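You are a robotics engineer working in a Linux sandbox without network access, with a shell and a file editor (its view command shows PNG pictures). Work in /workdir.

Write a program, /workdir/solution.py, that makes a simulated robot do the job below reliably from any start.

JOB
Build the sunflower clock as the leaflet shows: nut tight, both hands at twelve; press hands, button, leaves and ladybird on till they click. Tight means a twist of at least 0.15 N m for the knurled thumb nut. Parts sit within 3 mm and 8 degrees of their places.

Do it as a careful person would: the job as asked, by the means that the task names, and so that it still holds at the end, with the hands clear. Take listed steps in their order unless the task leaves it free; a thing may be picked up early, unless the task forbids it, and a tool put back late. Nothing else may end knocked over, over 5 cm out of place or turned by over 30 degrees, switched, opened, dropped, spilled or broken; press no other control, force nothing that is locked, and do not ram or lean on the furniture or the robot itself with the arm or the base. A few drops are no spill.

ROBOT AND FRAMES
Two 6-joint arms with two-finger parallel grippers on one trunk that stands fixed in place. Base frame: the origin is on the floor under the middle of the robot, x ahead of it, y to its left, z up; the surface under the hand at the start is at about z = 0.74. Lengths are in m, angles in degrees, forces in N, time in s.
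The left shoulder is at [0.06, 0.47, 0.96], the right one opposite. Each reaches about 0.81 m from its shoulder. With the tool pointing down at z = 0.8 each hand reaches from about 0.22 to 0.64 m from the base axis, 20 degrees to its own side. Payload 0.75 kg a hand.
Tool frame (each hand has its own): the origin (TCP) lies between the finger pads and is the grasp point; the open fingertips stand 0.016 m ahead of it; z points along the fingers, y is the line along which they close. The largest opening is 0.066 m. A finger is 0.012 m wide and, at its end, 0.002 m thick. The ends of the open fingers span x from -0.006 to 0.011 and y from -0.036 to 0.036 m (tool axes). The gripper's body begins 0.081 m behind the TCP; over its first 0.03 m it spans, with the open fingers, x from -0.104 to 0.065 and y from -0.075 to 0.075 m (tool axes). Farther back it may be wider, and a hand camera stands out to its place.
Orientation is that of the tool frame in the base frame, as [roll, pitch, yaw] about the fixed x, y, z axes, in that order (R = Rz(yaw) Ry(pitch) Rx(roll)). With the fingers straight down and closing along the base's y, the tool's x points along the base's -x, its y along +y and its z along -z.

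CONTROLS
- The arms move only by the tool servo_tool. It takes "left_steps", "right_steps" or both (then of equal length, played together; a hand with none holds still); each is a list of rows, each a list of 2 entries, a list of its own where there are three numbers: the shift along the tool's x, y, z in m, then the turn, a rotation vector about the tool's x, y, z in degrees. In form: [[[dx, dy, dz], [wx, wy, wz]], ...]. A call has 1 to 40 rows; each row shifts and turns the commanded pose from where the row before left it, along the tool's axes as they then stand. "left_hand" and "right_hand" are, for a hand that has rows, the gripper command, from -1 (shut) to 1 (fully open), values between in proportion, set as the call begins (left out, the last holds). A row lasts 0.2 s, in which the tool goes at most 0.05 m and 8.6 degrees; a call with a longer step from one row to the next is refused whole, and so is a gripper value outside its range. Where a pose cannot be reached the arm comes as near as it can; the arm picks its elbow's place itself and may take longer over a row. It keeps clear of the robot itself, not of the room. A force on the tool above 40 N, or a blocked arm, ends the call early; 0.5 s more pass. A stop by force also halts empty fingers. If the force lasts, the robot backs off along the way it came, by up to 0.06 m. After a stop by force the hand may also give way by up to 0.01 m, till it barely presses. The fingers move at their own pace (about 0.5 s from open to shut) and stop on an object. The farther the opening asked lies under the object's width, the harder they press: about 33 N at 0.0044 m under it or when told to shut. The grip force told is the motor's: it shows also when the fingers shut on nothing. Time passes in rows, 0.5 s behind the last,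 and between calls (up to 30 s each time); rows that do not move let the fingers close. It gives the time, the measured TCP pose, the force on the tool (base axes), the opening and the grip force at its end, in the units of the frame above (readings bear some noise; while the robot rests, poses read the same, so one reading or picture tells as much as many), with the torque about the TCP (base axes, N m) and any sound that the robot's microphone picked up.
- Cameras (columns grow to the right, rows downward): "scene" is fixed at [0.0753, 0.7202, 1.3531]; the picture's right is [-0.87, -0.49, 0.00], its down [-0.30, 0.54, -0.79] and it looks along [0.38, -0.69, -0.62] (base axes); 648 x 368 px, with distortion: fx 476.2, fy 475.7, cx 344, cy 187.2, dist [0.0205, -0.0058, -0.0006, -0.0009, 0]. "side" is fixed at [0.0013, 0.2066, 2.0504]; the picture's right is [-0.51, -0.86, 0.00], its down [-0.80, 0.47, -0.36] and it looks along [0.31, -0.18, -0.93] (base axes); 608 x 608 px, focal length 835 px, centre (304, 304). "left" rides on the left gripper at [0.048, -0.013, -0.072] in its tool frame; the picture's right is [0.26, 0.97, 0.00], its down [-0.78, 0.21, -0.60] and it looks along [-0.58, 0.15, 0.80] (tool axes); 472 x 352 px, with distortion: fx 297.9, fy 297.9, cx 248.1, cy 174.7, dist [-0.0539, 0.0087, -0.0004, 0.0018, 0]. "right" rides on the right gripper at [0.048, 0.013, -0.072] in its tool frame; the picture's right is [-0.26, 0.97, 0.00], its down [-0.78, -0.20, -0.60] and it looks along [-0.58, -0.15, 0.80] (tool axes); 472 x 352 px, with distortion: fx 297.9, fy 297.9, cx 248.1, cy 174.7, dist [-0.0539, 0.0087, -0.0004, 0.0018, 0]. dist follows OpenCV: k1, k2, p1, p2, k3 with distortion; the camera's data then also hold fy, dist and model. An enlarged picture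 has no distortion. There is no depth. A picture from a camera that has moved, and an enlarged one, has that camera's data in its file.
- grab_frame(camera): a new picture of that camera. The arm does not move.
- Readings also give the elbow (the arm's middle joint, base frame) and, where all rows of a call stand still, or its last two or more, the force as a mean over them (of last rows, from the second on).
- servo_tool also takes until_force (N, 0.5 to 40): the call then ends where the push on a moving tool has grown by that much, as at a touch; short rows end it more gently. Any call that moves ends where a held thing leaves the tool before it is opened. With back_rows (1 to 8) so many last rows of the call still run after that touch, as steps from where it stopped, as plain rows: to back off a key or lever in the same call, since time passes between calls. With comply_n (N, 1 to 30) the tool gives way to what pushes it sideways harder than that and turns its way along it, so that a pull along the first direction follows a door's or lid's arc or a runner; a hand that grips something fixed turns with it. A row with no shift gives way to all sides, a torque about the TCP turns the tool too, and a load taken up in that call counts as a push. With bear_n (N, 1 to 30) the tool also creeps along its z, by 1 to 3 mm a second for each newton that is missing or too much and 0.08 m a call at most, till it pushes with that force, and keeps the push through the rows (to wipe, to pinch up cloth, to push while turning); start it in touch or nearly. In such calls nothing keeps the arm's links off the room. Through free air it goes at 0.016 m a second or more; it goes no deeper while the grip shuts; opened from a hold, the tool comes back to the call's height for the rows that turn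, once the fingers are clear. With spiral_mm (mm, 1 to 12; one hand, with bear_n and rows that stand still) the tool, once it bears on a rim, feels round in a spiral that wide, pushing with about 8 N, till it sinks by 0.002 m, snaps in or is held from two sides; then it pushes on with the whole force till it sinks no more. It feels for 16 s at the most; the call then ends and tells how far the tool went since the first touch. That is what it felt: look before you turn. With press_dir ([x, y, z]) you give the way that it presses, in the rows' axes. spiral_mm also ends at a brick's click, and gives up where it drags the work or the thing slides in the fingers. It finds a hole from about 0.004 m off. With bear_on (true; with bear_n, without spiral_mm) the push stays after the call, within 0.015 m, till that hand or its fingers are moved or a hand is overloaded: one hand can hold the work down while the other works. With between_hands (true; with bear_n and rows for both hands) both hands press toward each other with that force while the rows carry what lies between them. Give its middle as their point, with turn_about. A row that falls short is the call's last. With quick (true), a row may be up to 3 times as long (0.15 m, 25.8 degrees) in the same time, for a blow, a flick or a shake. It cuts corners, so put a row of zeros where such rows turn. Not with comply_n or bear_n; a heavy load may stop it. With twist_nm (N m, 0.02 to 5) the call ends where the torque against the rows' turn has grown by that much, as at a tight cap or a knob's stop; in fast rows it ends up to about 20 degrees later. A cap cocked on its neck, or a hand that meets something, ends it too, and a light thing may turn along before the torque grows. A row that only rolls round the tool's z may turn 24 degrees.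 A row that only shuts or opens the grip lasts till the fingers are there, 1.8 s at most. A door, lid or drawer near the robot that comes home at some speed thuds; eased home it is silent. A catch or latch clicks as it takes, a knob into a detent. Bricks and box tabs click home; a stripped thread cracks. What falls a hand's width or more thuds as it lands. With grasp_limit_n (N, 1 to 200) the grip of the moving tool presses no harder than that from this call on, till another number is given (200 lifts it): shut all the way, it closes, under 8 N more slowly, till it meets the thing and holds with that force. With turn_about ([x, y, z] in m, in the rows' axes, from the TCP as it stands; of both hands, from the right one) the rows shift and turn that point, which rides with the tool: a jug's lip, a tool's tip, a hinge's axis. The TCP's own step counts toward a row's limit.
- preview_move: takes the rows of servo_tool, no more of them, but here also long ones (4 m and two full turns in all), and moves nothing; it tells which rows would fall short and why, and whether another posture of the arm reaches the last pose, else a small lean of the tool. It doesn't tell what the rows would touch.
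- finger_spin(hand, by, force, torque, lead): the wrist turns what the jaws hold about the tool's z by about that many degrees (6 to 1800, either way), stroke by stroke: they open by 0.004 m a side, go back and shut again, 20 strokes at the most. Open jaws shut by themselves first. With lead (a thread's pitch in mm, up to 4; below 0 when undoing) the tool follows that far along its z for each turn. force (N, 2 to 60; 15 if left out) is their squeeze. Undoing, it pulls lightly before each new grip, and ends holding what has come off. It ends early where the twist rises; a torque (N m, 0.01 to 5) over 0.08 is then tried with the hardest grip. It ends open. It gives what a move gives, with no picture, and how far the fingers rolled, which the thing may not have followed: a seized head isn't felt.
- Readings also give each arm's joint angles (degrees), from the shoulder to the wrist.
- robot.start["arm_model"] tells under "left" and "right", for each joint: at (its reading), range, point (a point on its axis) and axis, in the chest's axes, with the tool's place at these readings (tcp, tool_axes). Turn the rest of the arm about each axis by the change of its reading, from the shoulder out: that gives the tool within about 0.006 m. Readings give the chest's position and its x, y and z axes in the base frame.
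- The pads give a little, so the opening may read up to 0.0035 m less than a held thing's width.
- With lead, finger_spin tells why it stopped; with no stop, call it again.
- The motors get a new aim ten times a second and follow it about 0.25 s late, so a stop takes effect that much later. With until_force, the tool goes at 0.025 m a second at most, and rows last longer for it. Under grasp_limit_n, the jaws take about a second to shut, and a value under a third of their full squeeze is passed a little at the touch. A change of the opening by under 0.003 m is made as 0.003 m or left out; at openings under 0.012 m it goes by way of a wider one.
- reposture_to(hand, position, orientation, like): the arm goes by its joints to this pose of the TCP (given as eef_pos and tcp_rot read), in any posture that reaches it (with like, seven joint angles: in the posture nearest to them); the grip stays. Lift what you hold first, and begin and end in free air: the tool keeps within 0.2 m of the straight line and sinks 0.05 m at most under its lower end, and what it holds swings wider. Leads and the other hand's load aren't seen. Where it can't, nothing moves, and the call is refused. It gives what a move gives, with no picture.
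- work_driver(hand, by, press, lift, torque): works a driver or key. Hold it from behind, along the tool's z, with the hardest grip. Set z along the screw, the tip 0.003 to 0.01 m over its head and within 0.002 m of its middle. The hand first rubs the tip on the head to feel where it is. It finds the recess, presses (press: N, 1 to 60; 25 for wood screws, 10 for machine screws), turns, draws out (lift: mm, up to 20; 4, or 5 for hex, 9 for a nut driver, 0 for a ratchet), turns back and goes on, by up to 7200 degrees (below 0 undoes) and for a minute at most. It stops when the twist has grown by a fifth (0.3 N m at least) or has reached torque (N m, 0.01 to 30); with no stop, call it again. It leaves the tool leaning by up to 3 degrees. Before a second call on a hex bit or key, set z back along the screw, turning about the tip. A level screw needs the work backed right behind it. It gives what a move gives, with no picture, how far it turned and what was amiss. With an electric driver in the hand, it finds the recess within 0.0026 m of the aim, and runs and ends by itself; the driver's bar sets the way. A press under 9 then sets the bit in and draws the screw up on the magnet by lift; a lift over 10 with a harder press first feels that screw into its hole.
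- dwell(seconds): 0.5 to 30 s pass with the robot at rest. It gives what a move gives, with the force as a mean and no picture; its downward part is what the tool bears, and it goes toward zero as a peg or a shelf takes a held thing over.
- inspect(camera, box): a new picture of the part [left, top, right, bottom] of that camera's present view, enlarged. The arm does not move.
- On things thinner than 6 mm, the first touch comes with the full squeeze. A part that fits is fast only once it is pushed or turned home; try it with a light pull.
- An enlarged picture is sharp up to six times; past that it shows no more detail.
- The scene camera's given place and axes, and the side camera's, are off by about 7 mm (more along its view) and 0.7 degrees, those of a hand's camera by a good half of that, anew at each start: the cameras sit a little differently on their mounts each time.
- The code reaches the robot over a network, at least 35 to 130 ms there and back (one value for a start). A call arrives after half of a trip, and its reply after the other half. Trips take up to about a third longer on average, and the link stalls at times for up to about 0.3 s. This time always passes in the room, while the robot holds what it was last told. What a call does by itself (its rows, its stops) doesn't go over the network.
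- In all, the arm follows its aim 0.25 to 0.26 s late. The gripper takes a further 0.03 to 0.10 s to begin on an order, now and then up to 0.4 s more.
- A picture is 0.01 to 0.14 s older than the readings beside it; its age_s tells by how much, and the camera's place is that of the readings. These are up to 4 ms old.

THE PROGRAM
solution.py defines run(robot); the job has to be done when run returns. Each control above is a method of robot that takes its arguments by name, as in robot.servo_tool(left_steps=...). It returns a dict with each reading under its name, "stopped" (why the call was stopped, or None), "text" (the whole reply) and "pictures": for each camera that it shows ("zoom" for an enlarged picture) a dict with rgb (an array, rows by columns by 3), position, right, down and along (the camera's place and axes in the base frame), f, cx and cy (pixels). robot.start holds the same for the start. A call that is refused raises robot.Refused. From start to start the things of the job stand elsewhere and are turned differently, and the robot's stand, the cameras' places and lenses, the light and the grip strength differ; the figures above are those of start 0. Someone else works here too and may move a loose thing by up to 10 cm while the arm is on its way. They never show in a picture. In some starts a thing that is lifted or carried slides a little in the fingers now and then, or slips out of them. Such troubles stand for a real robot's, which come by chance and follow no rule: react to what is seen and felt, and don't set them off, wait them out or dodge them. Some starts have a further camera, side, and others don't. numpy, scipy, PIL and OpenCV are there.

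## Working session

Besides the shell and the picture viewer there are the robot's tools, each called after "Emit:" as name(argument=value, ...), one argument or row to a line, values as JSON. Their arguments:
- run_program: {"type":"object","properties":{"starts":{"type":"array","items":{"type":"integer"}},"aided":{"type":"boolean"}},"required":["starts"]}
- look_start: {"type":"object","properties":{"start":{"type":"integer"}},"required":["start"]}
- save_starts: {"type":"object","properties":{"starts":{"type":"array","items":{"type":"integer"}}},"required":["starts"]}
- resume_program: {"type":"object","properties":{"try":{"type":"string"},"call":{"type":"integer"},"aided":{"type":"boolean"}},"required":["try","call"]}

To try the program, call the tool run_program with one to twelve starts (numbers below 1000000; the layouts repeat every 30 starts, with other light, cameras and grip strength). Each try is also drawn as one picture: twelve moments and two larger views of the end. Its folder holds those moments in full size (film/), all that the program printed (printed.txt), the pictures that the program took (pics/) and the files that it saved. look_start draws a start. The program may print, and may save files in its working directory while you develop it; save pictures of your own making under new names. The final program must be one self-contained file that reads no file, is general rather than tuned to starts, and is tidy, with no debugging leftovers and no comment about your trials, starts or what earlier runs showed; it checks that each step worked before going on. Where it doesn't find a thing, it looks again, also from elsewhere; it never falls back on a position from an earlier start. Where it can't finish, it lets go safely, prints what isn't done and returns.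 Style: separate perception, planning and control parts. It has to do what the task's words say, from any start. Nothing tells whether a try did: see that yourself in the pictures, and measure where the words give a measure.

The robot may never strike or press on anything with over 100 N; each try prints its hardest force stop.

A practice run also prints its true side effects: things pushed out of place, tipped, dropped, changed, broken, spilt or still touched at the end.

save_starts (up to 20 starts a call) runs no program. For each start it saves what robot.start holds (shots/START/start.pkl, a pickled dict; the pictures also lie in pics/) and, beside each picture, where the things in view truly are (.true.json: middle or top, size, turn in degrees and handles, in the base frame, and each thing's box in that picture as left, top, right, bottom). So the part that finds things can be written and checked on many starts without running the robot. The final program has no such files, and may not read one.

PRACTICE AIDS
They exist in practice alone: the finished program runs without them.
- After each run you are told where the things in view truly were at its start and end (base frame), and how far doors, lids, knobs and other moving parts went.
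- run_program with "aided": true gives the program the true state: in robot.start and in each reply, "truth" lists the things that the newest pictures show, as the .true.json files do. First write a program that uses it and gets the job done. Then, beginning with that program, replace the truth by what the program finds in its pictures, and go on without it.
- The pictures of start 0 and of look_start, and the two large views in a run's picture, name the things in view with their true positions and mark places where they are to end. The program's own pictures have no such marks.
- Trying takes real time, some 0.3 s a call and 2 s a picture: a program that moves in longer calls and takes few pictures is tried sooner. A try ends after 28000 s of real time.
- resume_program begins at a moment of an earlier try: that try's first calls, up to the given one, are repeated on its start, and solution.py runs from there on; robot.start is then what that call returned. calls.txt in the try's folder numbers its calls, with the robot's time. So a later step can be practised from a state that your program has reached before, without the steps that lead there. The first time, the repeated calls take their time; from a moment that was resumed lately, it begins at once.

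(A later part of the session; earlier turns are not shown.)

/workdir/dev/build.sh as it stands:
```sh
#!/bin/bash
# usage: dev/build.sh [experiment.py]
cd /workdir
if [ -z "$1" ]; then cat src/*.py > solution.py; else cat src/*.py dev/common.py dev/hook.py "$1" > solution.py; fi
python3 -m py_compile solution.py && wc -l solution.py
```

```bash
cd /workdir; cat dev/x0.py; dev/build.sh dev/x0.py; cat src/00_head.py src/10_kit.py
```

```text
def experiment(robot):
    Job.SETBACKS = 6
    job = Job(robot); job.run()
    Dev.current = None
    if Dev.truth: true_state(job)
2578 solution.py
"""Builds the sunflower clock with two arms.

The file has five parts: geometry, the kit's shapes, perception, planning and
control. Lengths are in metres and angles in radians unless a name says mm or
the value is passed through np.radians.
"""
import contextlib
import functools
import itertools
from dataclasses import dataclass, replace

import cv2
import numpy as np
from scipy.optimize import least_squares
from scipy.spatial import ConvexHull
from scipy.spatial.transform import Rotation

MM = 1e-3
DEG = np.pi / 180
TABLE_Z = 0.74
DECK_EDGE = (0.186, 0.849)
UP = np.array([0.0, 0.0, 1.0])
HANGING = np.diag([1.0, -1.0, -1.0, 1.0])


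# =============================================================================
# Geometry
# =============================================================================

def pose_of(position=(0, 0, 0), rotation=np.eye(3)):
    pose = np.eye(4)
    pose[:3, :3], pose[:3, 3] = rotation, position
    return pose


def turn(vector):
    return cv2.Rodrigues(np.asarray(vector, float))[0]


def turn_vector(rotation):
    return Rotation.from_matrix(rotation[:3, :3]).as_rotvec()


def nearest_rotation(matrix):
    left, _, right = np.linalg.svd(matrix)
    return left @ right


def flat_pose(x, y, z=0.0, yaw=0.0):
    return pose_of((x, y, z), turn(UP * yaw))


def inverse(pose):
    return pose_of(-pose[:3, :3].T @ pose[:3, 3], pose[:3, :3].T)


def apply(pose, points):
    return np.asarray(points) @ pose[:3, :3].T + pose[:3, 3]


def nudge(pose, step):
    """The pose shifted and turned along its own axes."""
    return pose @ pose_of(step[:3], turn(step[3:]))


def step_between(first, second):
    """The inverse of nudge."""
    relative = inverse(first) @ second
    return np.r_[relative[:3, 3], turn_vector(relative)]


def shifted(pose, shift):
    return pose_of(pose[:3, 3] + shift, pose[:3, :3])


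def backed(pose, distance):
    """The pose drawn back along its own z."""
    return pose @ pose_of((0, 0, -distance))


def yaw_of(pose):
    return np.arctan2(pose[1, 0] - pose[0, 1], pose[0, 0] + pose[1, 1])


def tilt_of(pose):
    return np.arccos(np.clip(pose[2, 2], -1, 1))


def wrap(angle, period=2 * np.pi):
    return (angle + period / 2) % period - period / 2


def heading(angle):
    return np.array([np.cos(angle), np.sin(angle), 0.0])


def bearing_of(vector):
    return np.arctan2(vector[1], vector[0])


def norm(vectors):
    return np.linalg.norm(vectors, axis=-1)


def unit(vectors):
    return vectors / np.maximum(norm(vectors), 1e-12)[..., None]


def circle(radius, sides=48, phase=0.0):
    angles = phase + np.arange(sides) * 2 * np.pi / sides
    return radius * np.c_[np.cos(angles), np.sin(angles)]


class Prism:
    """A flat shape of even thickness: an outline and holes, all counter-clockwise, in mm."""
    CELL = 0.1 * MM

    def __init__(self, outline, holes, bottom, top):
        self.loops = [np.asarray(outline, float) * MM] + [np.asarray(h, float)[::-1] * MM for h in holes]
        self.bottom, self.top = bottom * MM, top * MM
        self.corner = self.loops[0].min(0) - MM
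        self.raster = None

    def hull_points(self):
        return np.vstack([np.c_[self.loops[0], np.full(len(self.loops[0]), z)] for z in (self.bottom, self.top)])

    def edges(self, eye, spacing):
        """Points and tangents on the edges that show from the eye."""
        points, tangents = [], []
        for loop in self.loops:
            sides = np.roll(loop, -1, 0) - loop
            ends = np.cumsum(norm(sides))
            count = max(int(ends[-1] / spacing), 8)
            along = (np.arange(count) + 0.5) * ends[-1] / count
            side = np.searchsorted(ends, along)
            ways = unit(sides)
            flat = loop[side] + sides[side] - ways[side] * (ends[side] - along)[:, None]
            facing = ways[:, 1] * (eye[0] - loop[:, 0]) - ways[:, 0] * (eye[1] - loop[:, 1]) > 0
            for z, open_face in ((self.top, eye[2] > self.top), (self.bottom, eye[2] < self.bottom)):
                shown = facing[side] | open_face
                points.append(np.c_[flat, np.full(count, z)][shown])
                tangents.append(np.c_[ways[side], np.zeros(count)][shown])
            before = np.roll(ways, 1, 0)
            convex = before[:, 0] * ways[:, 1] - before[:, 1] * ways[:, 0] > 0
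            for corner in loop[convex & (facing != np.roll(facing, 1))]:
                slant = norm(eye[:2] - corner) / norm(eye - np.r_[corner, self.top])
                rungs = int((self.top - self.bottom) * slant / spacing)
                heights = self.bottom + (np.arange(rungs) + 0.5) / max(rungs, 1) * (self.top - self.bottom)
                points.append(np.c_[np.tile(corner, (rungs, 1)), heights])
                tangents.append(np.tile(UP, (rungs, 1)))
        return np.vstack(points), np.vstack(tangents)

    def contains(self, points):
        if self.raster is None:
            size = np.ceil((self.loops[0].max(0) + MM - self.corner) / self.CELL).astype(int)
            raster = np.zeros(size[::-1], np.uint8)
            cv2.fillPoly(raster, [np.int32((loop - self.corner) / self.CELL) for loop in self.loops], 1)
            self.raster = cv2.erode(raster, np.ones((3, 3), np.uint8)).astype(bool)
        cells = np.clip(((points[..., :2] - self.corner) / self.CELL).astype(int), 0,
                        np.array(self.raster.shape[::-1]) - 1)
        return self.raster[cells[..., 1], cells[..., 0]]

    def hides(self, points, eye):
        return hides_within(self, points, eye, 14)


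class Lathe:
    """An upright turned shape: (radius, height) pairs from the bottom up, in mm."""

    def __init__(self, profile, centre=(0, 0), creases=()):
        self.profile = np.asarray(profile, float) * MM
        self.centre = np.r_[centre, 0.0] * MM
        self.creases = creases
        self.bottom, self.top = self.profile[0, 1], self.profile[-1, 1]

    def hull_points(self):
        return np.vstack([np.c_[circle(r, 16), np.full(16, z)] for r, z in self.profile]) + self.centre

    def edges(self, eye, spacing):
        """Points and tangents on the outline, and on the marked creases, as seen from the eye."""
        eye = eye - self.centre
        bearing, away = np.arctan2(eye[1], eye[0]), np.hypot(*eye[:2])
        rise = np.diff(self.profile, axis=0)
        normals = np.vstack([[0, -1], unit(np.c_[rise[:, 1], -rise[:, 0]]), [0, 1]])
        points, tangents = [], []
        for index, (radius, z) in enumerate(self.profile):
            count = max(int(2 * np.pi * radius / spacing), 6)
            angles = bearing + (np.arange(count) + 0.5) * 2 * np.pi / count
            below, above = (n[0] * (away * np.cos(angles - bearing) - radius) + n[1] * (eye[2] - z) > 0
                            for n in normals[index:index + 2])
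            angles = angles[(below | above) if index in self.creases else (below != above)]
            points.append(np.c_[radius * np.cos(angles), radius * np.sin(angles), np.full(len(angles), z)])
            tangents.append(np.c_[-np.sin(angles), np.cos(angles), np.zeros(len(angles))])
        for (radius, z), (wider, higher), (out, up) in zip(self.profile, rise, normals[1:]):
            limb = (radius - up / max(out, 1e-9) * (eye[2] - z)) / max(away, 1e-9)
            if abs(limb) >= 1:
                continue
            for angle in (bearing - np.arccos(limb), bearing + np.arccos(limb)):
                start, way = radius * heading(angle) + z * UP, wider * heading(angle) + higher * UP
                count = int(norm(np.cross(way, unit(eye - start))) / spacing + 0.5)
                points.append(start + np.outer((np.arange(count) + 0.5) / max(count, 1), way))
                tangents.append(np.tile(unit(way), (count, 1)))
        return np.vstack(points) + self.centre, np.vstack(tangents)

    def contains(self, points):
        radius = np.interp(points[..., 2], self.profile[:, 1], self.profile[:, 0])
        return norm(points[..., :2] - self.centre[:2]) < radius - 0.08 * MM

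    def hides(self, points, eye):
        return hides_within(self, points, eye, 24)


def hides_within(solid, points, eye, probes):
    """Whether the lines from the points to the eye pass through an upright solid."""
    rays = eye - points
    climb = np.where(np.abs(rays[:, 2]) < 1e-9, 1e-9, rays[:, 2])
    enter, leave = np.sort(np.clip(np.c_[solid.bottom - points[:, 2], solid.top - points[:, 2]]
                                   / climb[:, None], 0, 1), axis=1).T
    shares = enter[:, None] + np.outer(leave - enter, np.linspace(0.02, 0.98, probes))
    return solid.contains(points[:, None] + shares[..., None] * rays[:, None]).any(1) & (leave - enter > 1e-5)


class Block:
    """A convex shape given by its corners in mm. Among the cut corners, where it goes on, it has no edges."""

    def __init__(self, corners, cut=()):
        self.corners = np.array([*corners, *cut], float) * MM
        hull = ConvexHull(self.corners)
        self.planes = hull.equations
        ridges = [(face, other, *np.delete(hull.simplices[face], k))
                  for face, others in enumerate(hull.neighbors) for k, other in enumerate(others) if face < other]
        self.ridges = [ridge for ridge in ridges if min(ridge[2:]) < len(corners)]

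    def hull_points(self):
        return self.corners

    def edges(self, eye, spacing):
        """Points and tangents on the outline as seen from the eye."""
        facing = self.planes @ np.r_[eye, 1] > 0
        points, tangents = [np.zeros((0, 3))], [np.zeros((0, 3))]
        for face, other, first, second in self.ridges:
            if facing[face] != facing[other]:
                start, way = self.corners[first], self.corners[second] - self.corners[first]
                count = int(norm(np.cross(way, unit(eye - start))) / spacing + 0.5)
                points.append(start + np.outer((np.arange(count) + 0.5) / max(count, 1), way))
                tangents.append(np.tile(unit(way), (count, 1)))
        return np.vstack(points), np.vstack(tangents)

    def distance(self, points):
        return (points @ self.planes[:, :3].T + self.planes[:, 3]).max(1)

    def hides(self, points, eye):
        outside = points @ self.planes[:, :3].T + self.planes[:, 3] + 0.03 * MM
        rate = (eye - points) @ self.planes[:, :3].T
        crossing = -outside / np.where(np.abs(rate) < 1e-12, 1e-12, rate)
        return (np.where(rate < 0, crossing, 0).max(1).clip(0) < np.where(rate >= 0, crossing, 1).min(1).clip(None, 1))


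# =============================================================================
# The kit and the gripper (sizes in mm)
# =============================================================================

def turned(points, degrees):
    return np.asarray(points, float) @ turn(UP * degrees * DEG)[:2, :2].T


def arc(radius, start, end, count):
    angles = np.linspace(start, end, count)
    return radius * np.c_[np.cos(angles), np.sin(angles)]


def mirrored(half):
    """A petal or leaf along x from its upper edge, which starts at the tip."""
    return [(u, -v) for u, v in half[:0:-1]] + half


def house(half_width, eaves, ridge, top, bottom):
    return [(-half_width, bottom), (half_width, bottom), (half_width, eaves),
            (ridge, top), (-ridge, top), (-half_width, eaves)]


def petal_ring(petal, phase):
    outline = np.vstack([turned(petal, phase + 30 * k) for k in range(12)])
    return [Prism(outline, [house(14.7, 5.3, 5.3, 15.7, -12.7)], 0, 10.55)]


def washer(radius, hole, thickness):
    return [Prism(circle(radius), [circle(hole, 24)], 0, thickness)]


def knurled_washer():
    teeth = circle(1, 48) * np.tile([13.4, 12.5], 24)[:, None]
    return [Prism(teeth, [circle(4.65, 24)], 0, 9.75)]


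def clock_hand(length, hole):
    neck = np.arcsin(4.4 / 8.9)
    arrow = [(4.4, length - 16.9), (7.4, length - 15), (0, length), (-7.4, length - 15), (-4.4, length - 16.9)]
    return [Prism([*arrow, *arc(8.9, np.pi / 2 + neck, 2.5 * np.pi - neck, 32)], [circle(hole, 24)], 0, 8.95)]


def leaf_pair():
    leaf = mirrored([(69.1, 0), (61.5, 5.75), (54, 10), (45, 13.8), (34, 15.8), (23, 14), (15.5, 10.4), (8.5, 4.55)])
    return washer(10.35, 3.66, 11.75) + [Prism(turned(leaf, angle), [], 0.15, 11.75) for angle in (10, 190)]


SHAFT_TIP, BOSS_TOP, PEG_TIP = 94.4, 43, 30.8


def stalk_shape():
    neck = np.arcsin(15 / 46.8)
    plate = [(-15, -160), (15, -160), *arc(46.8, neck - np.pi / 2, 1.5 * np.pi - neck, 64)]
    shaft = [[(3.85, 41.3), (3.85, 64)], [(2.67, 64), (2.67, 77.8)], [(1.93, 77.8), (1.93, 88.2)],
             [(1.3, 88.2), (1.3, 92.9), (0.8, SHAFT_TIP)]]
    return ([Prism(plate, [], 0, 21.5), Prism(house(14, 5, 5.8, 14.07, -12), [], 21.5, 41.3)]
            + [Lathe(profile) for profile in shaft]
            + [Lathe([(2.93, 21.5), (2.93, 28.8), (1.44, PEG_TIP)], (0, y)) for y in (-112, -144)])


@dataclass(frozen=True)
class Pinch:
    """Where the fingertips take a part: their middle, the bearing of the tool's x axis, and the part's width there."""
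    x: float
    y: float
    z: float
    bearing: float
    width: float
    cost: float = 0.0


@dataclass(eq=False)
class Kind:
    """A part of the kit. Its frame has its origin at the foot of its hole and, once built in, the stalk's axes."""
    name: str
    colours: tuple
    solids: list
    period: int             # the turn in degrees after which it looks the same; 0 if it is round
    pinches: list
    seat: tuple = ()        # where its origin ends on the stalk
    gates: tuple = ()       # on its way down: the height of each tip or shoulder that may catch it
    clicks: bool = False
    lookalikes: tuple = ()  # other poses in which its outline is nearly the same
    thread: float = 0.0     # how far above its seat it stays until it is screwed down

    def skin(self):
        """Points spread over its upper side."""
        hull = np.vstack([solid.hull_points() for solid in self.solids])
        spacing = max(2 * MM, np.ptp(hull[:, :2], axis=0).max() / 40)
        axes = [np.arange(low + spacing / 2, high, spacing) for low, high in zip(hull.min(0)[:2], hull.max(0)[:2])]
        heights = np.arange(0.5 * MM, 0.05, 0.5 * MM)
        grid = np.stack(np.meshgrid(*axes, heights), -1).reshape(-1, len(heights), 3)
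        filled = np.any([s.contains(grid) & (heights > s.bottom) & (heights < s.top) for s in self.solids], axis=0)
        return np.c_[grid[:, 0, :2], (filled * heights).max(1) + 0.7 * MM][filled.any(1)]

    def rim(self):
        """Its skin, and points all along its upper edges."""
        edges = [solid.edges(np.array([0.3, 0, 1.0]), 3 * MM)[0] for solid in self.solids]
        return np.vstack([self.skin[::2], *edges])

    @property
    def rest(self):
        return self.seat[2] + self.thread

    @property
    def has_hub(self):
        """Whether it is held by a round hub from which arms stand out."""
        return self.clicks and self.period > 0

    @property
    def tip(self):
        """The height of its post."""
        return PEG_TIP if self.seat[1] else SHAFT_TIP

    @property
    def bite(self):
        """How far below a gate it has to be, to be surely past it."""
        return 3 if BOSS_TOP in self.gates else 1.5

    def seat_pose(self):
        return pose_of(np.array(self.seat) * MM)

    def misturn(self, yaw):
        """How far that turn is from the nearest one that looks like none."""
        return wrap(yaw, self.period * DEG) if self.period else 0.0


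def rim_pinches(width):
    return [Pinch(0, 0, 3, bearing, width) for bearing in range(0, 360, 15)]


def hub_pinches(axis, width, blind=0.0):
    """Across a hub with arms along the axis; blind is the cost of having the first arm right under the camera."""
    return [Pinch(0, 0, 3, bearing + skew, width, cost + abs(skew) / 8)
            for bearing, cost in ((axis, blind), (axis + 180, 0)) for skew in (0, -20, 20)]


def petal_pinches(phase, radius, width):
    """Across each pair of neighbouring petals, where their outer edges run parallel."""
    return [Pinch(*turned((radius, 0), bearing), 1.5, bearing, width) for bearing in range(phase, 360, 30)]


PETAL_TURNS = tuple(flat_pose(0, 0, 0, angle * DEG) for angle in range(30, 360, 30))

STALK = Kind('stalk', ('green',), stalk_shape(), 360,
             [Pinch(0, y, 5, bearing, 30, -y / 40) for y in (-72, -90, -108, -128, -150) for bearing in (90, 270)]
             + [Pinch(0, -3, 25, bearing, 28, 3) for bearing in (90, 270)]
             + [Pinch(0, 1, 25, bearing, 26, 3) for bearing in (0, 180)])
RING = Kind('large petal ring', ('orange',),
            petal_ring(mirrored([(81.9, 0), (72.8, 7.4), (60.7, 11.7), (49.3, 12.4), (38.4, 9.6)]), 15),
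            360, petal_pinches(0, 66, 53), (0, 0, 22), (BOSS_TOP,), lookalikes=PETAL_TURNS)
DIAL = Kind('numbered petal ring', ('yellow',),
            petal_ring(mirrored([(73.9, 0), (65.75, 7.5), (54.8, 11.65), (46, 12.3)])[:-1], 0),
            360, petal_pinches(15, 60.5, 50), (0, 0, 33), (BOSS_TOP,), lookalikes=PETAL_TURNS)
DISC = Kind('seed disc', ('brown',), washer(27.9, 4.68, 11.6), 0, rim_pinches(56), (0, 0, 44), (SHAFT_TIP, 77.8, 64))
NUT = Kind('thumb nut', ('ochre', 'white', 'yellow'), knurled_washer(), 0, rim_pinches(26), (0, 0, 56),
           (SHAFT_TIP, 77.8, 64), thread=5)
HOUR = Kind('hour hand', ('red',), clock_hand(40.9, 2.9), 360,
            hub_pinches(90, 18, 1.5) + [Pinch(0, 16, 3, bearing, 50, 15) for bearing in (0, 180)], (0, 0, 69),
            (SHAFT_TIP, 88.2, 77.8), clicks=True, lookalikes=(flat_pose(0, 32 * MM, 0, np.pi),))
MINUTE = Kind('minute hand', ('blue',), clock_hand(63.9, 2.31), 360, hub_pinches(90, 18, 1.5), (0, 0, 79),
              (SHAFT_TIP, 88.2), clicks=True, lookalikes=(flat_pose(0, 55 * MM, 0, np.pi),))
BUTTON = Kind('button', ('ochre', 'yellow'), [Lathe([(7.53, 0), (7.53, 8.9), (5.88, 11.65), (2.8, 13.5), (0.2, 13.85)])],
              0, rim_pinches(15), (0, 0, 89), (SHAFT_TIP,), clicks=True)
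LEAVES = Kind('leaf pair', ('green',), leaf_pair(), 180, hub_pinches(10, 21), (0, -112, 22), (PEG_TIP,), clicks=True)
LADYBIRD = Kind('ladybird', ('red',), [Lathe([(11.6, 0), (11.6, 9.3), (10.15, 13.4), (6.7, 16.5), (0.2, 17.6)])],
                0, rim_pinches(23), (0, -144, 22), (PEG_TIP,), clicks=True)
STEPS = (RING, DIAL, DISC, NUT, HOUR, MINUTE, BUTTON, LEAVES, LADYBIRD)
KIT = (STALK, *STEPS)
STEM_END = Pinch(0, -152, 6, 270, 30)

FULL_OPENING = 66 * MM
FINGERTIPS = np.array([4.0, 0.0, 15.0]) * MM


def box_corners(xs, ys, zs):
    return list(itertools.product(xs, ys, zs))


def finger_shape(side):
    """The blade of the finger on that side of the tool's y, with the inner face of its tip at y = 0."""
    return Block(box_corners((-0.8, 9.1), (-0.1 * side, 1.55 * side), (14,)),
                 box_corners((-14.2, 16.8), (3.5 * side, 17.9 * side), (-24,)))


def finger_root(side):
    return Block([], box_corners((-14.2, 16.8), (3.5 * side, 17.9 * side), (-24,))
                 + box_corners((-28, 27), (5 * side, 24 * side), (-62,)))


PALM = Block([], box_corners((-104, 30), (-75, 75), (-81, -130)))
CAMERA_HOUSING = Block([], box_corners((34, 66), (-28, 28), (-68, -110)))
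```

Emit:
run_program(
  starts=[66,72,73,74,75,76,77,78,79,80,81,82],
  aided=true,
)

```text
start 66: the program ran to its end; ended at 1640 s after 1398 calls; force stops 0; side effects: none; picture: runs/037_start66/film.png
truly, at the start (base frame, m): clock stalk middle [0.453, -0.003, 0.787], turned -92.0 degrees; large petal ring middle [0.566, 0.187, 0.745], turned -105.0 degrees; numbered petal ring middle [0.598, -0.228, 0.745], turned -21.0 degrees; seed disc middle [0.361, 0.128, 0.746], turned -91.0 degrees; knurled thumb nut middle [0.515, -0.085, 0.745], turned 20.0 degrees; short hour hand middle [0.332, -0.127, 0.745], turned -151.0 degrees; long minute hand middle [0.342, -0.286, 0.745], turned -66.0 degrees; centre button middle [0.605, -0.101, 0.747], turned -120.0 degrees; leaf pair middle [0.368, 0.281, 0.746], turned -138.0 degrees; foam ladybird middle [0.287, 0.022, 0.749], turned 53.0 degrees; spire middle [0.332, 0.385, 0.758], turned -90.0 degrees; onion dome middle [0.382, 0.455, 0.77], turned -90.0 degrees
truly, at the end (base frame, m): clock stalk middle [0.329, 0.051, 0.787], turned -169.0 degrees; large petal ring middle [0.34, -0.005, 0.767], turned -169.0 degrees; numbered petal ring middle [0.34, -0.005, 0.778], turned -169.0 degrees; seed disc middle [0.34, -0.005, 0.79], turned 5.0 degrees; knurled thumb nut middle [0.34, -0.005, 0.801], turned -10.0 degrees; short hour hand middle [0.343, -0.02, 0.814], turned -167.0 degrees; long minute hand middle [0.345, -0.032, 0.824], turned -169.0 degrees; centre button middle [0.34, -0.005, 0.836], turned -158.0 degrees; leaf pair middle [0.318, 0.105, 0.768], turned -169.0 degrees; foam ladybird middle [0.312, 0.136, 0.771], turned 33.0 degrees; flower urn middle [0.337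, 0.535, 0.776], turned -90.0 degrees; onion dome middle [0.382, 0.455, 0.77], turned -90.0 degrees; spire middle [0.332, 0.385, 0.758], turned -90.0 degrees; lotus petal middle [0.508, -0.649, 0.788], turned -90.0 degrees; pavilion roof middle [0.532, 0.445, 0.763], turned -86.0 degrees; pavilion floor middle [0.477, 0.67, 0.754], turned -90.0 degrees
Setback: the thumb nut is lost from sight.
The clock is built.
calls 1398 real 1830 cpu 187

start 72: the program ran to its end; ended at 1384 s after 1110 calls; force stops 0; side effects: none; picture: runs/037_start72/film.png
truly, at the start (base frame, m): clock stalk middle [0.379, 0.221, 0.787], turned -72.0 degrees; large petal ring middle [0.544, 0.407, 0.745], turned 80.0 degrees; numbered petal ring middle [0.529, 0.025, 0.745], turned -149.0 degrees; seed disc middle [0.547, 0.22, 0.746], turned 180.0 degrees; knurled thumb nut middle [0.297, 0.038, 0.745], turned -46.0 degrees; short hour hand middle [0.311, -0.101, 0.745], turned -61.0 degrees; long minute hand middle [0.252, -0.105, 0.745], turned 179.0 degrees; centre button middle [0.231, 0.179, 0.747], turned -17.0 degrees; leaf pair middle [0.265, 0.39, 0.746], turned -112.0 degrees; foam ladybird middle [0.357, 0.395, 0.749], turned 53.0 degrees; spire middle [0.282, 0.535, 0.758], turned -90.0 degrees; onion dome middle [0.332, 0.605, 0.77], turned -90.0 degrees; pavilion roof middle [0.482, 0.595, 0.763], turned -86.0 degrees
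truly, at the end (base frame, m): clock stalk middle [0.292, 0.082, 0.787], turned -169.0 degrees; large petal ring middle [0.303, 0.027, 0.767], turned -169.0 degrees; numbered petal ring middle [0.304, 0.026, 0.778], turned -169.0 degrees; seed disc middle [0.303, 0.026, 0.79], turned -83.0 degrees; knurled thumb nut middle [0.304, 0.026, 0.801], turned 87.0 degrees; short hour hand middle [0.307, 0.011, 0.814], turned -168.0 degrees; long minute hand middle [0.309, -0.001, 0.824], turned -169.0 degrees; centre button middle [0.304, 0.026, 0.836], turned -153.0 degrees; leaf pair middle [0.281, 0.136, 0.768], turned -170.0 degrees; foam ladybird middle [0.275, 0.167, 0.772], turned 173.0 degrees; lotus petal middle [0.458, -0.499, 0.788], turned -90.0 degrees; lotus petal middle [0.458, -0.575, 0.788], turned -90.0 degrees; spire middle [0.282, 0.535, 0.758], turned -90.0 degrees; onion dome middle [0.332, 0.605, 0.77], turned -90.0 degrees; lotus petal middle [0.458, -0.651, 0.788], turned -90.0 degrees; petal rack middle [0.497, -0.575, 0.753], turned -90.0 degrees
The clock is built.
calls 1110 real 1684 cpu 178

start 73: the program ran to its end; ended at 1593 s after 1232 calls; force stops 0; side effects: none; picture: runs/037_start73/film.png
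truly, at the start (base frame, m): clock stalk middle [0.409, 0.166, 0.787], turned -92.0 degrees; large petal ring middle [0.551, 0.334, 0.745], turned 157.0 degrees; numbered petal ring middle [0.584, -0.099, 0.745], turned 6.0 degrees; seed disc middle [0.601, 0.09, 0.746], turned 34.0 degrees; knurled thumb nut middle [0.344, 0.068, 0.745], turned 7.0 degrees; short hour hand middle [0.366, -0.019, 0.745], turned 98.0 degrees; long minute hand middle [0.402, -0.108, 0.745], turned 103.0 degrees; centre button middle [0.388, -0.064, 0.747], turned -13.0 degrees; leaf pair middle [0.398, 0.34, 0.746], turned -100.0 degrees; foam ladybird middle [0.377, 0.465, 0.749], turned -176.0 degrees; spire middle [0.332, 0.535, 0.758], turned -90.0 degrees
truly, at the end (base frame, m): clock stalk middle [0.332, 0.057, 0.787], turned -168.0 degrees; large petal ring middle [0.344, 0.0, 0.767], turned -169.0 degrees; numbered petal ring middle [0.344, 0.0, 0.778], turned -168.0 degrees; seed disc middle [0.344, 0.001, 0.79], turned 98.0 degrees; knurled thumb nut middle [0.344, 0.0, 0.801], turned 95.0 degrees; short hour hand middle [0.347, -0.015, 0.814], turned -168.0 degrees; long minute hand middle [0.35, -0.026, 0.824], turned -168.0 degrees; centre button middle [0.344, 0.0, 0.836], turned -129.0 degrees; leaf pair middle [0.321, 0.11, 0.768], turned 11.0 degrees; foam ladybird middle [0.314, 0.141, 0.771], turned -76.0 degrees; spire middle [0.332, 0.535, 0.758], turned -90.0 degrees; onion dome middle [0.382, 0.605, 0.77], turned -90.0 degrees; lotus petal middle [0.508, -0.499, 0.788], turned -90.0 degrees; lotus petal middle [0.508, -0.575, 0.788], turned -90.0 degrees; flower urn middle [0.337, 0.685, 0.776], turned -90.0 degrees; lotus petal middle [0.508, -0.651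, 0.788], turned -90.0 degrees
The clock is built.
calls 1232 real 1712 cpu 174

start 74: the program ran to its end; ended at 1899 s after 1756 calls; force stops 0; side effects: none; picture: runs/037_start74/film.png
truly, at the start (base frame, m): clock stalk middle [0.374, 0.099, 0.787], turned 86.0 degrees; large petal ring middle [0.528, 0.341, 0.745], turned -96.0 degrees; numbered petal ring middle [0.507, -0.178, 0.745], turned 5.0 degrees; seed disc middle [0.372, 0.215, 0.746], turned -155.0 degrees; knurled thumb nut middle [0.466, -0.052, 0.745], turned -74.0 degrees; short hour hand middle [0.328, -0.038, 0.745], turned 104.0 degrees; long minute hand middle [0.314, -0.155, 0.745], turned 18.0 degrees; centre button middle [0.234, -0.013, 0.747], turned 159.0 degrees; leaf pair middle [0.256, 0.249, 0.746], turned -112.0 degrees; foam ladybird middle [0.494, 0.014, 0.749], turned 157.0 degrees; spire middle [0.282, 0.485, 0.758], turned -90.0 degrees; onion dome middle [0.332, 0.555, 0.77], turned -90.0 degrees; pavilion roof middle [0.482, 0.545, 0.763], turned -86.0 degrees; leaflet middle [0.725, -0.001, 0.873], turned -95.0 degrees
truly, at the end (base frame, m): clock stalk middle [0.325, 0.059, 0.787], turned -167.0 degrees; large petal ring middle [0.528, 0.341, 0.745], turned -96.0 degrees; numbered petal ring middle [0.507, -0.178, 0.745], turned 5.0 degrees; seed disc middle [0.372, 0.215, 0.746], turned -155.0 degrees; knurled thumb nut middle [0.466, -0.052, 0.745], turned -74.0 degrees; short hour hand middle [0.369, -0.123, 0.745], turned 95.0 degrees; long minute hand middle [0.314, -0.155, 0.745], turned 18.0 degrees; centre button middle [0.234, -0.013, 0.747], turned 159.0 degrees; leaf pair middle [0.256, 0.249, 0.746], turned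 -112.0 degrees; foam ladybird middle [0.494, 0.014, 0.749], turned 157.0 degrees; onion dome middle [0.332, 0.555, 0.77], turned -90.0 degrees; spire middle [0.282, 0.485, 0.758], turned -90.0 degrees; lotus petal middle [0.458, -0.549, 0.788], turned -90.0 degrees; flower urn middle [0.287, 0.635, 0.776], turned -90.0 degrees; lotus petal middle [0.458, -0.625, 0.788], turned -90.0 degrees; pavilion roof middle [0.482, 0.545, 0.763], turned -86.0 degrees
Setback: the large petal ring is not to be seen.
Setback: the large petal ring is not to be seen.
Setback: the large petal ring is not to be seen.
Setback: the large petal ring is not to be seen.
Setback: the large petal ring is not to be seen.
Setback: the large petal ring is not to be seen.
Not done: large petal ring, numbered petal ring, seed disc, thumb nut, hour hand, minute hand, button, leaf pair, ladybird.
calls 1756 real 1265 cpu 125

start 75: the program ran to its end; ended at 1489 s after 1234 calls; force stops 0; side effects: none; picture: runs/037_start75/film.png
truly, at the start (base frame, m): clock stalk middle [0.425, 0.064, 0.787], turned -88.0 degrees; large petal ring middle [0.497, 0.303, 0.745], turned 85.0 degrees; numbered petal ring middle [0.534, -0.123, 0.745], turned 42.0 degrees; seed disc middle [0.351, 0.159, 0.746], turned -82.0 degrees; knurled thumb nut middle [0.299, -0.037, 0.745], turned -74.0 degrees; short hour hand middle [0.376, -0.129, 0.745], turned -81.0 degrees; long minute hand middle [0.351, -0.186, 0.745], turned 76.0 degrees; centre button middle [0.289, -0.12, 0.747], turned -148.0 degrees; leaf pair middle [0.254, 0.289, 0.746], turned 89.0 degrees; foam ladybird middle [0.34, 0.341, 0.749], turned -138.0 degrees
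truly, at the end (base frame, m): clock stalk middle [0.3, 0.05, 0.787], turned -171.0 degrees; large petal ring middle [0.309, -0.007, 0.767], turned -171.0 degrees; numbered petal ring middle [0.309, -0.007, 0.778], turned -171.0 degrees; seed disc middle [0.309, -0.007, 0.79], turned 2.0 degrees; knurled thumb nut middle [0.309, -0.007, 0.801], turned 121.0 degrees; short hour hand middle [0.311, -0.023, 0.814], turned -173.0 degrees; long minute hand middle [0.313, -0.034, 0.824], turned -173.0 degrees; centre button middle [0.309, -0.007, 0.836], turned -95.0 degrees; leaf pair middle [0.292, 0.104, 0.768], turned 10.0 degrees; foam ladybird middle [0.287, 0.135, 0.771], turned -51.0 degrees; onion dome middle [0.332, 0.555, 0.77], turned -90.0 degrees; spire middle [0.282, 0.485, 0.758], turned -90.0 degrees; lotus petal middle [0.458, -0.549, 0.788], turned -90.0 degrees; flower urn middle [0.287, 0.635, 0.776], turned -90.0 degrees; lotus petal middle [0.458, -0.625, 0.788], turned -90.0 degrees; pavilion roof middle [0.482, 0.545, 0.763], turned -86.0 degrees
The clock is built.
calls 1234 real 1803 cpu 190

start 76: the program ran to its end; ended at 1507 s after 1215 calls; force stops 0; side effects: none; picture: runs/037_start76/film.png
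truly, at the start (base frame, m): clock stalk middle [0.402, 0.109, 0.787], turned -83.0 degrees; large petal ring middle [0.525, 0.366, 0.745], turned 63.0 degrees; numbered petal ring middle [0.509, -0.074, 0.745], turned 74.0 degrees; seed disc middle [0.37, 0.295, 0.746], turned -91.0 degrees; knurled thumb nut middle [0.319, 0.003, 0.745], turned 36.0 degrees; short hour hand middle [0.248, -0.011, 0.745], turned 100.0 degrees; long minute hand middle [0.267, -0.104, 0.745], turned -42.0 degrees; centre button middle [0.374, -0.062, 0.747], turned 163.0 degrees; leaf pair middle [0.258, 0.324, 0.746], turned -97.0 degrees; foam ladybird middle [0.357, 0.234, 0.749], turned 120.0 degrees
truly, at the end (base frame, m): clock stalk middle [0.3, 0.068, 0.787], turned -176.0 degrees; large petal ring middle [0.304, 0.011, 0.767], turned -178.0 degrees; numbered petal ring middle [0.304, 0.011, 0.778], turned -178.0 degrees; seed disc middle [0.304, 0.012, 0.79], turned -71.0 degrees; knurled thumb nut middle [0.304, 0.011, 0.801], turned -165.0 degrees; short hour hand middle [0.305, -0.005, 0.814], turned -176.0 degrees; long minute hand middle [0.306, -0.017, 0.824], turned -175.0 degrees; centre button middle [0.304, 0.011, 0.836], turned 53.0 degrees; leaf pair middle [0.296, 0.123, 0.768], turned 4.0 degrees; foam ladybird middle [0.293, 0.154, 0.771], turned -143.0 degrees; lotus petal middle [0.458, -0.499, 0.788], turned -90.0 degrees; lotus petal middle [0.458, -0.575, 0.788], turned -90.0 degrees; spire middle [0.282, 0.535, 0.758], turned -90.0 degrees; onion dome middle [0.332, 0.605, 0.77], turned -90.0 degrees; lotus petal middle [0.458, -0.651, 0.788], turned -90.0 degrees; flower urn middle [0.287, 0.685, 0.776], turned -90.0 degrees
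The clock is built.
calls 1215 real 1828 cpu 212

start 77: the program ran to its end; ended at 1661 s after 1407 calls; force stops 0; side effects: none; picture: runs/037_start77/film.png
truly, at the start (base frame, m): clock stalk middle [0.346, 0.136, 0.787], turned -81.0 degrees; large petal ring middle [0.523, 0.381, 0.745], turned -91.0 degrees; numbered petal ring middle [0.493, -0.043, 0.745], turned 22.0 degrees; seed disc middle [0.387, 0.298, 0.746], turned -54.0 degrees; knurled thumb nut middle [0.318, 0.042, 0.745], turned -66.0 degrees; short hour hand middle [0.289, -0.03, 0.745], turned 60.0 degrees; long minute hand middle [0.303, -0.144, 0.745], turned 119.0 degrees; centre button middle [0.44, 0.235, 0.747], turned -84.0 degrees; leaf pair middle [0.353, 0.445, 0.746], turned -165.0 degrees; foam ladybird middle [0.284, 0.275, 0.749], turned -70.0 degrees; spire middle [0.282, 0.535, 0.758], turned -90.0 degrees; onion dome middle [0.332, 0.605, 0.77], turned -90.0 degrees; pavilion roof middle [0.482, 0.595, 0.763], turned -86.0 degrees; flower urn middle [0.287, 0.685, 0.776], turned -90.0 degrees; leaflet middle [0.742, 0.106, 0.873], turned -97.0 degrees
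truly, at the end (base frame, m): clock stalk middle [0.302, 0.045, 0.787], turned -172.0 degrees; large petal ring middle [0.31, -0.011, 0.767], turned -171.0 degrees; numbered petal ring middle [0.31, -0.012, 0.778], turned -171.0 degrees; seed disc middle [0.31, -0.012, 0.79], turned 25.0 degrees; knurled thumb nut middle [0.31, -0.012, 0.801], turned -37.0 degrees; short hour hand middle [0.312, -0.027, 0.814], turned -173.0 degrees; long minute hand middle [0.314, -0.039, 0.824], turned -172.0 degrees; centre button middle [0.31, -0.012, 0.836], turned -113.0 degrees; leaf pair middle [0.294, 0.099, 0.768], turned -173.0 degrees; foam ladybird middle [0.289, 0.131, 0.771], turned 74.0 degrees; lotus petal middle [0.458, -0.499, 0.788], turned -90.0 degrees; spire middle [0.282, 0.535, 0.758], turned -90.0 degrees; lotus petal middle [0.458, -0.575, 0.788], turned -90.0 degrees; onion dome middle [0.332, 0.605, 0.77], turned -90.0 degrees; lotus petal middle [0.458, -0.651, 0.788], turned -90.0 degrees; flower urn middle [0.287, 0.685, 0.776], turned -90.0 degrees
Setback: the large petal ring is lost from sight.
Setback: a move has ended early.
The clock is built.
calls 1407 real 1873 cpu 200

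start 78: the program ran to its end; ended at 1428 s after 1137 calls; force stops 0; side effects: none; picture: runs/037_start78/film.png
truly, at the start (base frame, m): clock stalk middle [0.336, 0.056, 0.787], turned 107.0 degrees; large petal ring middle [0.525, 0.243, 0.745], turned -105.0 degrees; numbered petal ring middle [0.493, -0.145, 0.745], turned -10.0 degrees; seed disc middle [0.5, 0.042, 0.746], turned -89.0 degrees; knurled thumb nut middle [0.373, -0.07, 0.745], turned 105.0 degrees; short hour hand middle [0.253, -0.118, 0.745], turned -62.0 degrees; long minute hand middle [0.461, -0.291, 0.745], turned 120.0 degrees; centre button middle [0.618, 0.056, 0.747], turned -133.0 degrees; leaf pair middle [0.284, 0.302, 0.746], turned -117.0 degrees; foam ladybird middle [0.379, 0.26, 0.749], turned -158.0 degrees; spire middle [0.282, 0.435, 0.758], turned -90.0 degrees
truly, at the end (base frame, m): clock stalk middle [0.299, 0.07, 0.787], turned -171.0 degrees; large petal ring middle [0.308, 0.013, 0.767], turned -171.0 degrees; numbered petal ring middle [0.308, 0.013, 0.778], turned -172.0 degrees; seed disc middle [0.308, 0.013, 0.79], turned -39.0 degrees; knurled thumb nut middle [0.308, 0.013, 0.801], turned 121.0 degrees; short hour hand middle [0.311, -0.003, 0.814], turned -171.0 degrees; long minute hand middle [0.312, -0.014, 0.824], turned -171.0 degrees; centre button middle [0.308, 0.013, 0.836], turned -124.0 degrees; leaf pair middle [0.291, 0.124, 0.768], turned 9.0 degrees; foam ladybird middle [0.286, 0.155, 0.771], turned -46.0 degrees; flower urn middle [0.287, 0.585, 0.776], turned -90.0 degrees; onion dome middle [0.332, 0.505, 0.77], turned -90.0 degrees; spire middle [0.282, 0.435, 0.758], turned -90.0 degrees; lotus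 petal middle [0.458, -0.599, 0.788], turned -90.0 degrees; lotus petal middle [0.458, -0.675, 0.788], turned -90.0 degrees; pavilion roof middle [0.482, 0.495, 0.763], turned -86.0 degrees
The clock is built.
calls 1137 real 1777 cpu 231

start 79: the program ran to its end; ended at 1670 s after 1276 calls; force stops 0; side effects: none; picture: runs/037_start79/film.png
truly, at the start (base frame, m): clock stalk middle [0.439, 0.008, 0.787], turned -90.0 degrees; large petal ring middle [0.568, 0.185, 0.745], turned 28.0 degrees; numbered petal ring middle [0.546, -0.211, 0.745], turned 84.0 degrees; seed disc middle [0.321, 0.168, 0.746], turned 63.0 degrees; knurled thumb nut middle [0.393, -0.115, 0.745], turned -30.0 degrees; short hour hand middle [0.398, -0.208, 0.745], turned -142.0 degrees; long minute hand middle [0.302, -0.139, 0.745], turned -18.0 degrees; centre button middle [0.293, -0.069, 0.747], turned 61.0 degrees; leaf pair middle [0.332, 0.306, 0.746], turned 27.0 degrees; foam ladybird middle [0.429, 0.226, 0.749], turned -84.0 degrees; spire middle [0.332, 0.385, 0.758], turned -90.0 degrees; onion dome middle [0.382, 0.455, 0.77], turned -90.0 degrees; pavilion roof middle [0.532, 0.445, 0.763], turned -86.0 degrees
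truly, at the end (base frame, m): clock stalk middle [0.335, 0.055, 0.787], turned -169.0 degrees; large petal ring middle [0.345, -0.001, 0.767], turned -168.0 degrees; numbered petal ring middle [0.345, -0.001, 0.778], turned -168.0 degrees; seed disc middle [0.345, 0.0, 0.79], turned 151.0 degrees; knurled thumb nut middle [0.346, -0.001, 0.801], turned 150.0 degrees; short hour hand middle [0.349, -0.017, 0.814], turned -169.0 degrees; long minute hand middle [0.351, -0.028, 0.824], turned -169.0 degrees; centre button middle [0.346, -0.001, 0.836], turned 84.0 degrees; leaf pair middle [0.324, 0.109, 0.768], turned -169.0 degrees; foam ladybird middle [0.318, 0.14, 0.771], turned 8.0 degrees; flower urn middle [0.337, 0.535, 0.776], turned -90.0 degrees; onion dome middle [0.382, 0.455, 0.77], turned -90.0 degrees; spire middle [0.332, 0.385, 0.758], turned -90.0 degrees; lotus petal middle [0.508, -0.649, 0.788], turned -90.0 degrees; pavilion roof middle [0.532, 0.445, 0.763], turned -86.0 degrees; pavilion floor middle [0.477, 0.67, 0.754], turned -90.0 degrees
Setback: the hour hand is lost from sight.
The clock is built.
calls 1276 real 1909 cpu 195

start 80: the program ran to its end; ended at 1620 s after 1367 calls; force stops 0; side effects: none; picture: runs/037_start80/film.png
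truly, at the start (base frame, m): clock stalk middle [0.406, 0.009, 0.787], turned -94.0 degrees; large petal ring middle [0.559, 0.22, 0.745], turned 176.0 degrees; numbered petal ring middle [0.577, -0.14, 0.745], turned 174.0 degrees; seed disc middle [0.328, 0.117, 0.746], turned -3.0 degrees; knurled thumb nut middle [0.442, -0.078, 0.745], turned -140.0 degrees; short hour hand middle [0.288, -0.135, 0.745], turned -28.0 degrees; long minute hand middle [0.386, -0.125, 0.745], turned -175.0 degrees; centre button middle [0.562, 0.033, 0.747], turned 70.0 degrees; leaf pair middle [0.317, 0.312, 0.746], turned 78.0 degrees; foam ladybird middle [0.591, 0.103, 0.749], turned -18.0 degrees; spire middle [0.332, 0.435, 0.758], turned -90.0 degrees
truly, at the end (base frame, m): clock stalk middle [0.315, 0.053, 0.787], turned -170.0 degrees; large petal ring middle [0.325, -0.004, 0.767], turned -169.0 degrees; numbered petal ring middle [0.325, -0.003, 0.778], turned -170.0 degrees; seed disc middle [0.325, -0.004, 0.79], turned 109.0 degrees; knurled thumb nut middle [0.325, -0.003, 0.801], turned -50.0 degrees; short hour hand middle [0.328, -0.019, 0.814], turned -170.0 degrees; long minute hand middle [0.33, -0.03, 0.824], turned -170.0 degrees; centre button middle [0.325, -0.003, 0.836], turned -29.0 degrees; leaf pair middle [0.305, 0.107, 0.768], turned 9.0 degrees; foam ladybird middle [0.3, 0.138, 0.771], turned 36.0 degrees; flower urn middle [0.337, 0.585, 0.776], turned -90.0 degrees; onion dome middle [0.382, 0.505, 0.77], turned -90.0 degrees; spire middle [0.332, 0.435, 0.758], turned -90.0 degrees; lotus petal middle [0.508, -0.599, 0.788], turned -90.0 degrees; lotus petal middle [0.508, -0.675, 0.788], turned -90.0 degrees; pavilion roof middle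 [0.532, 0.495, 0.763], turned -86.0 degrees
Setback: a move has ended early.
The clock is built.
calls 1367 real 1904 cpu 239

start 81: the program ran to its end; ended at 1400 s after 1163 calls; force stops 0; side effects: none; picture: runs/037_start81/film.png
truly, at the start (base frame, m): clock stalk middle [0.332, -0.012, 0.787], turned 100.0 degrees; large petal ring middle [0.491, 0.203, 0.745], turned -93.0 degrees; numbered petal ring middle [0.488, -0.204, 0.745], turned -20.0 degrees; seed disc middle [0.334, 0.327, 0.746], turned 172.0 degrees; knurled thumb nut middle [0.57, 0.0, 0.745], turned 36.0 degrees; short hour hand middle [0.266, -0.159, 0.745], turned 7.0 degrees; long minute hand middle [0.287, -0.261, 0.745], turned -54.0 degrees; centre button middle [0.356, 0.199, 0.747], turned 129.0 degrees; leaf pair middle [0.294, 0.179, 0.746], turned -91.0 degrees; foam ladybird middle [0.409, 0.086, 0.749], turned -46.0 degrees; spire middle [0.282, 0.385, 0.758], turned -90.0 degrees; onion dome middle [0.332, 0.455, 0.77], turned -90.0 degrees; leaflet middle [0.719, -0.064, 0.873], turned -87.0 degrees; pavilion roof middle [0.482, 0.445, 0.763], turned -86.0 degrees
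truly, at the end (base frame, m): clock stalk middle [0.3, 0.051, 0.787], turned -165.0 degrees; large petal ring middle [0.315, -0.005, 0.767], turned -165.0 degrees; numbered petal ring middle [0.315, -0.005, 0.778], turned -165.0 degrees; seed disc middle [0.316, -0.004, 0.79], turned -170.0 degrees; knurled thumb nut middle [0.316, -0.004, 0.801], turned -165.0 degrees; short hour hand middle [0.32, -0.02, 0.814], turned -164.0 degrees; long minute hand middle [0.322, -0.031, 0.824], turned -166.0 degrees; centre button middle [0.316, -0.004, 0.836], turned 104.0 degrees; leaf pair middle [0.286, 0.104, 0.768], turned 15.0 degrees; foam ladybird middle [0.278, 0.135, 0.771], turned -75.0 degrees; onion dome middle [0.332, 0.455, 0.77], turned -90.0 degrees; spire middle [0.282, 0.385, 0.758], turned -90.0 degrees; lotus petal middle [0.458, -0.649, 0.788], turned -90.0 degrees; pavilion roof middle [0.482, 0.445, 0.763], turned -86.0 degrees; lotus petal middle [0.458, -0.725, 0.788], turned -90.0 degrees; lotus petal middle [0.578, -0.683, 0.788], turned -90.0 degrees
The clock is built.
calls 1163 real 1659 cpu 177

start 82: the program ran to its end; ended at 2060 s after 1736 calls; force stops 0; side effects: none; picture: runs/037_start82/film.png
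truly, at the start (base frame, m): clock stalk middle [0.418, 0.078, 0.787], turned -15.0 degrees; large petal ring middle [0.376, 0.309, 0.745], turned -169.0 degrees; numbered petal ring middle [0.422, -0.157, 0.745], turned -178.0 degrees; seed disc middle [0.573, 0.315, 0.746], turned 120.0 degrees; knurled thumb nut middle [0.279, -0.055, 0.745], turned 174.0 degrees; short hour hand middle [0.2, -0.159, 0.745], turned 7.0 degrees; long minute hand middle [0.296, -0.221, 0.745], turned -169.0 degrees; centre button middle [0.521, 0.083, 0.747], turned -73.0 degrees; leaf pair middle [0.231, 0.246, 0.746], turned -80.0 degrees; foam ladybird middle [0.299, 0.137, 0.749], turned -146.0 degrees; spire middle [0.232, 0.435, 0.758], turned -90.0 degrees
truly, at the end (base frame, m): clock stalk middle [0.303, 0.052, 0.787], turned -169.0 degrees; large petal ring middle [0.314, -0.004, 0.767], turned -169.0 degrees; numbered petal ring middle [0.313, -0.004, 0.778], turned -169.0 degrees; seed disc middle [0.314, -0.004, 0.79], turned 57.0 degrees; knurled thumb nut middle [0.314, -0.004, 0.801], turned 147.0 degrees; short hour hand middle [0.317, -0.019, 0.814], turned -168.0 degrees; long minute hand middle [0.319, -0.031, 0.824], turned -169.0 degrees; centre button middle [0.314, -0.004, 0.836], turned 81.0 degrees; leaf pair middle [0.292, 0.106, 0.768], turned -169.0 degrees; foam ladybird middle [0.286, 0.138, 0.771], turned -37.0 degrees; lotus petal middle [0.408, -0.599, 0.788], turned -90.0 degrees; onion dome middle [0.282, 0.505, 0.77], turned -90.0 degrees; flower urn middle [0.237, 0.585, 0.776], turned -90.0 degrees; spire middle [0.232, 0.435, 0.758], turned -90.0 degrees; pavilion roof middle [0.432, 0.495, 0.763], turned -86.0 degrees; lotus petal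 middle [0.528, -0.633, 0.788], turned -90.0 degrees
Setback: the stalk is not where it was.
Setback: the seed disc has slid.
The clock is built.
calls 1736 real 2073 cpu 211
```

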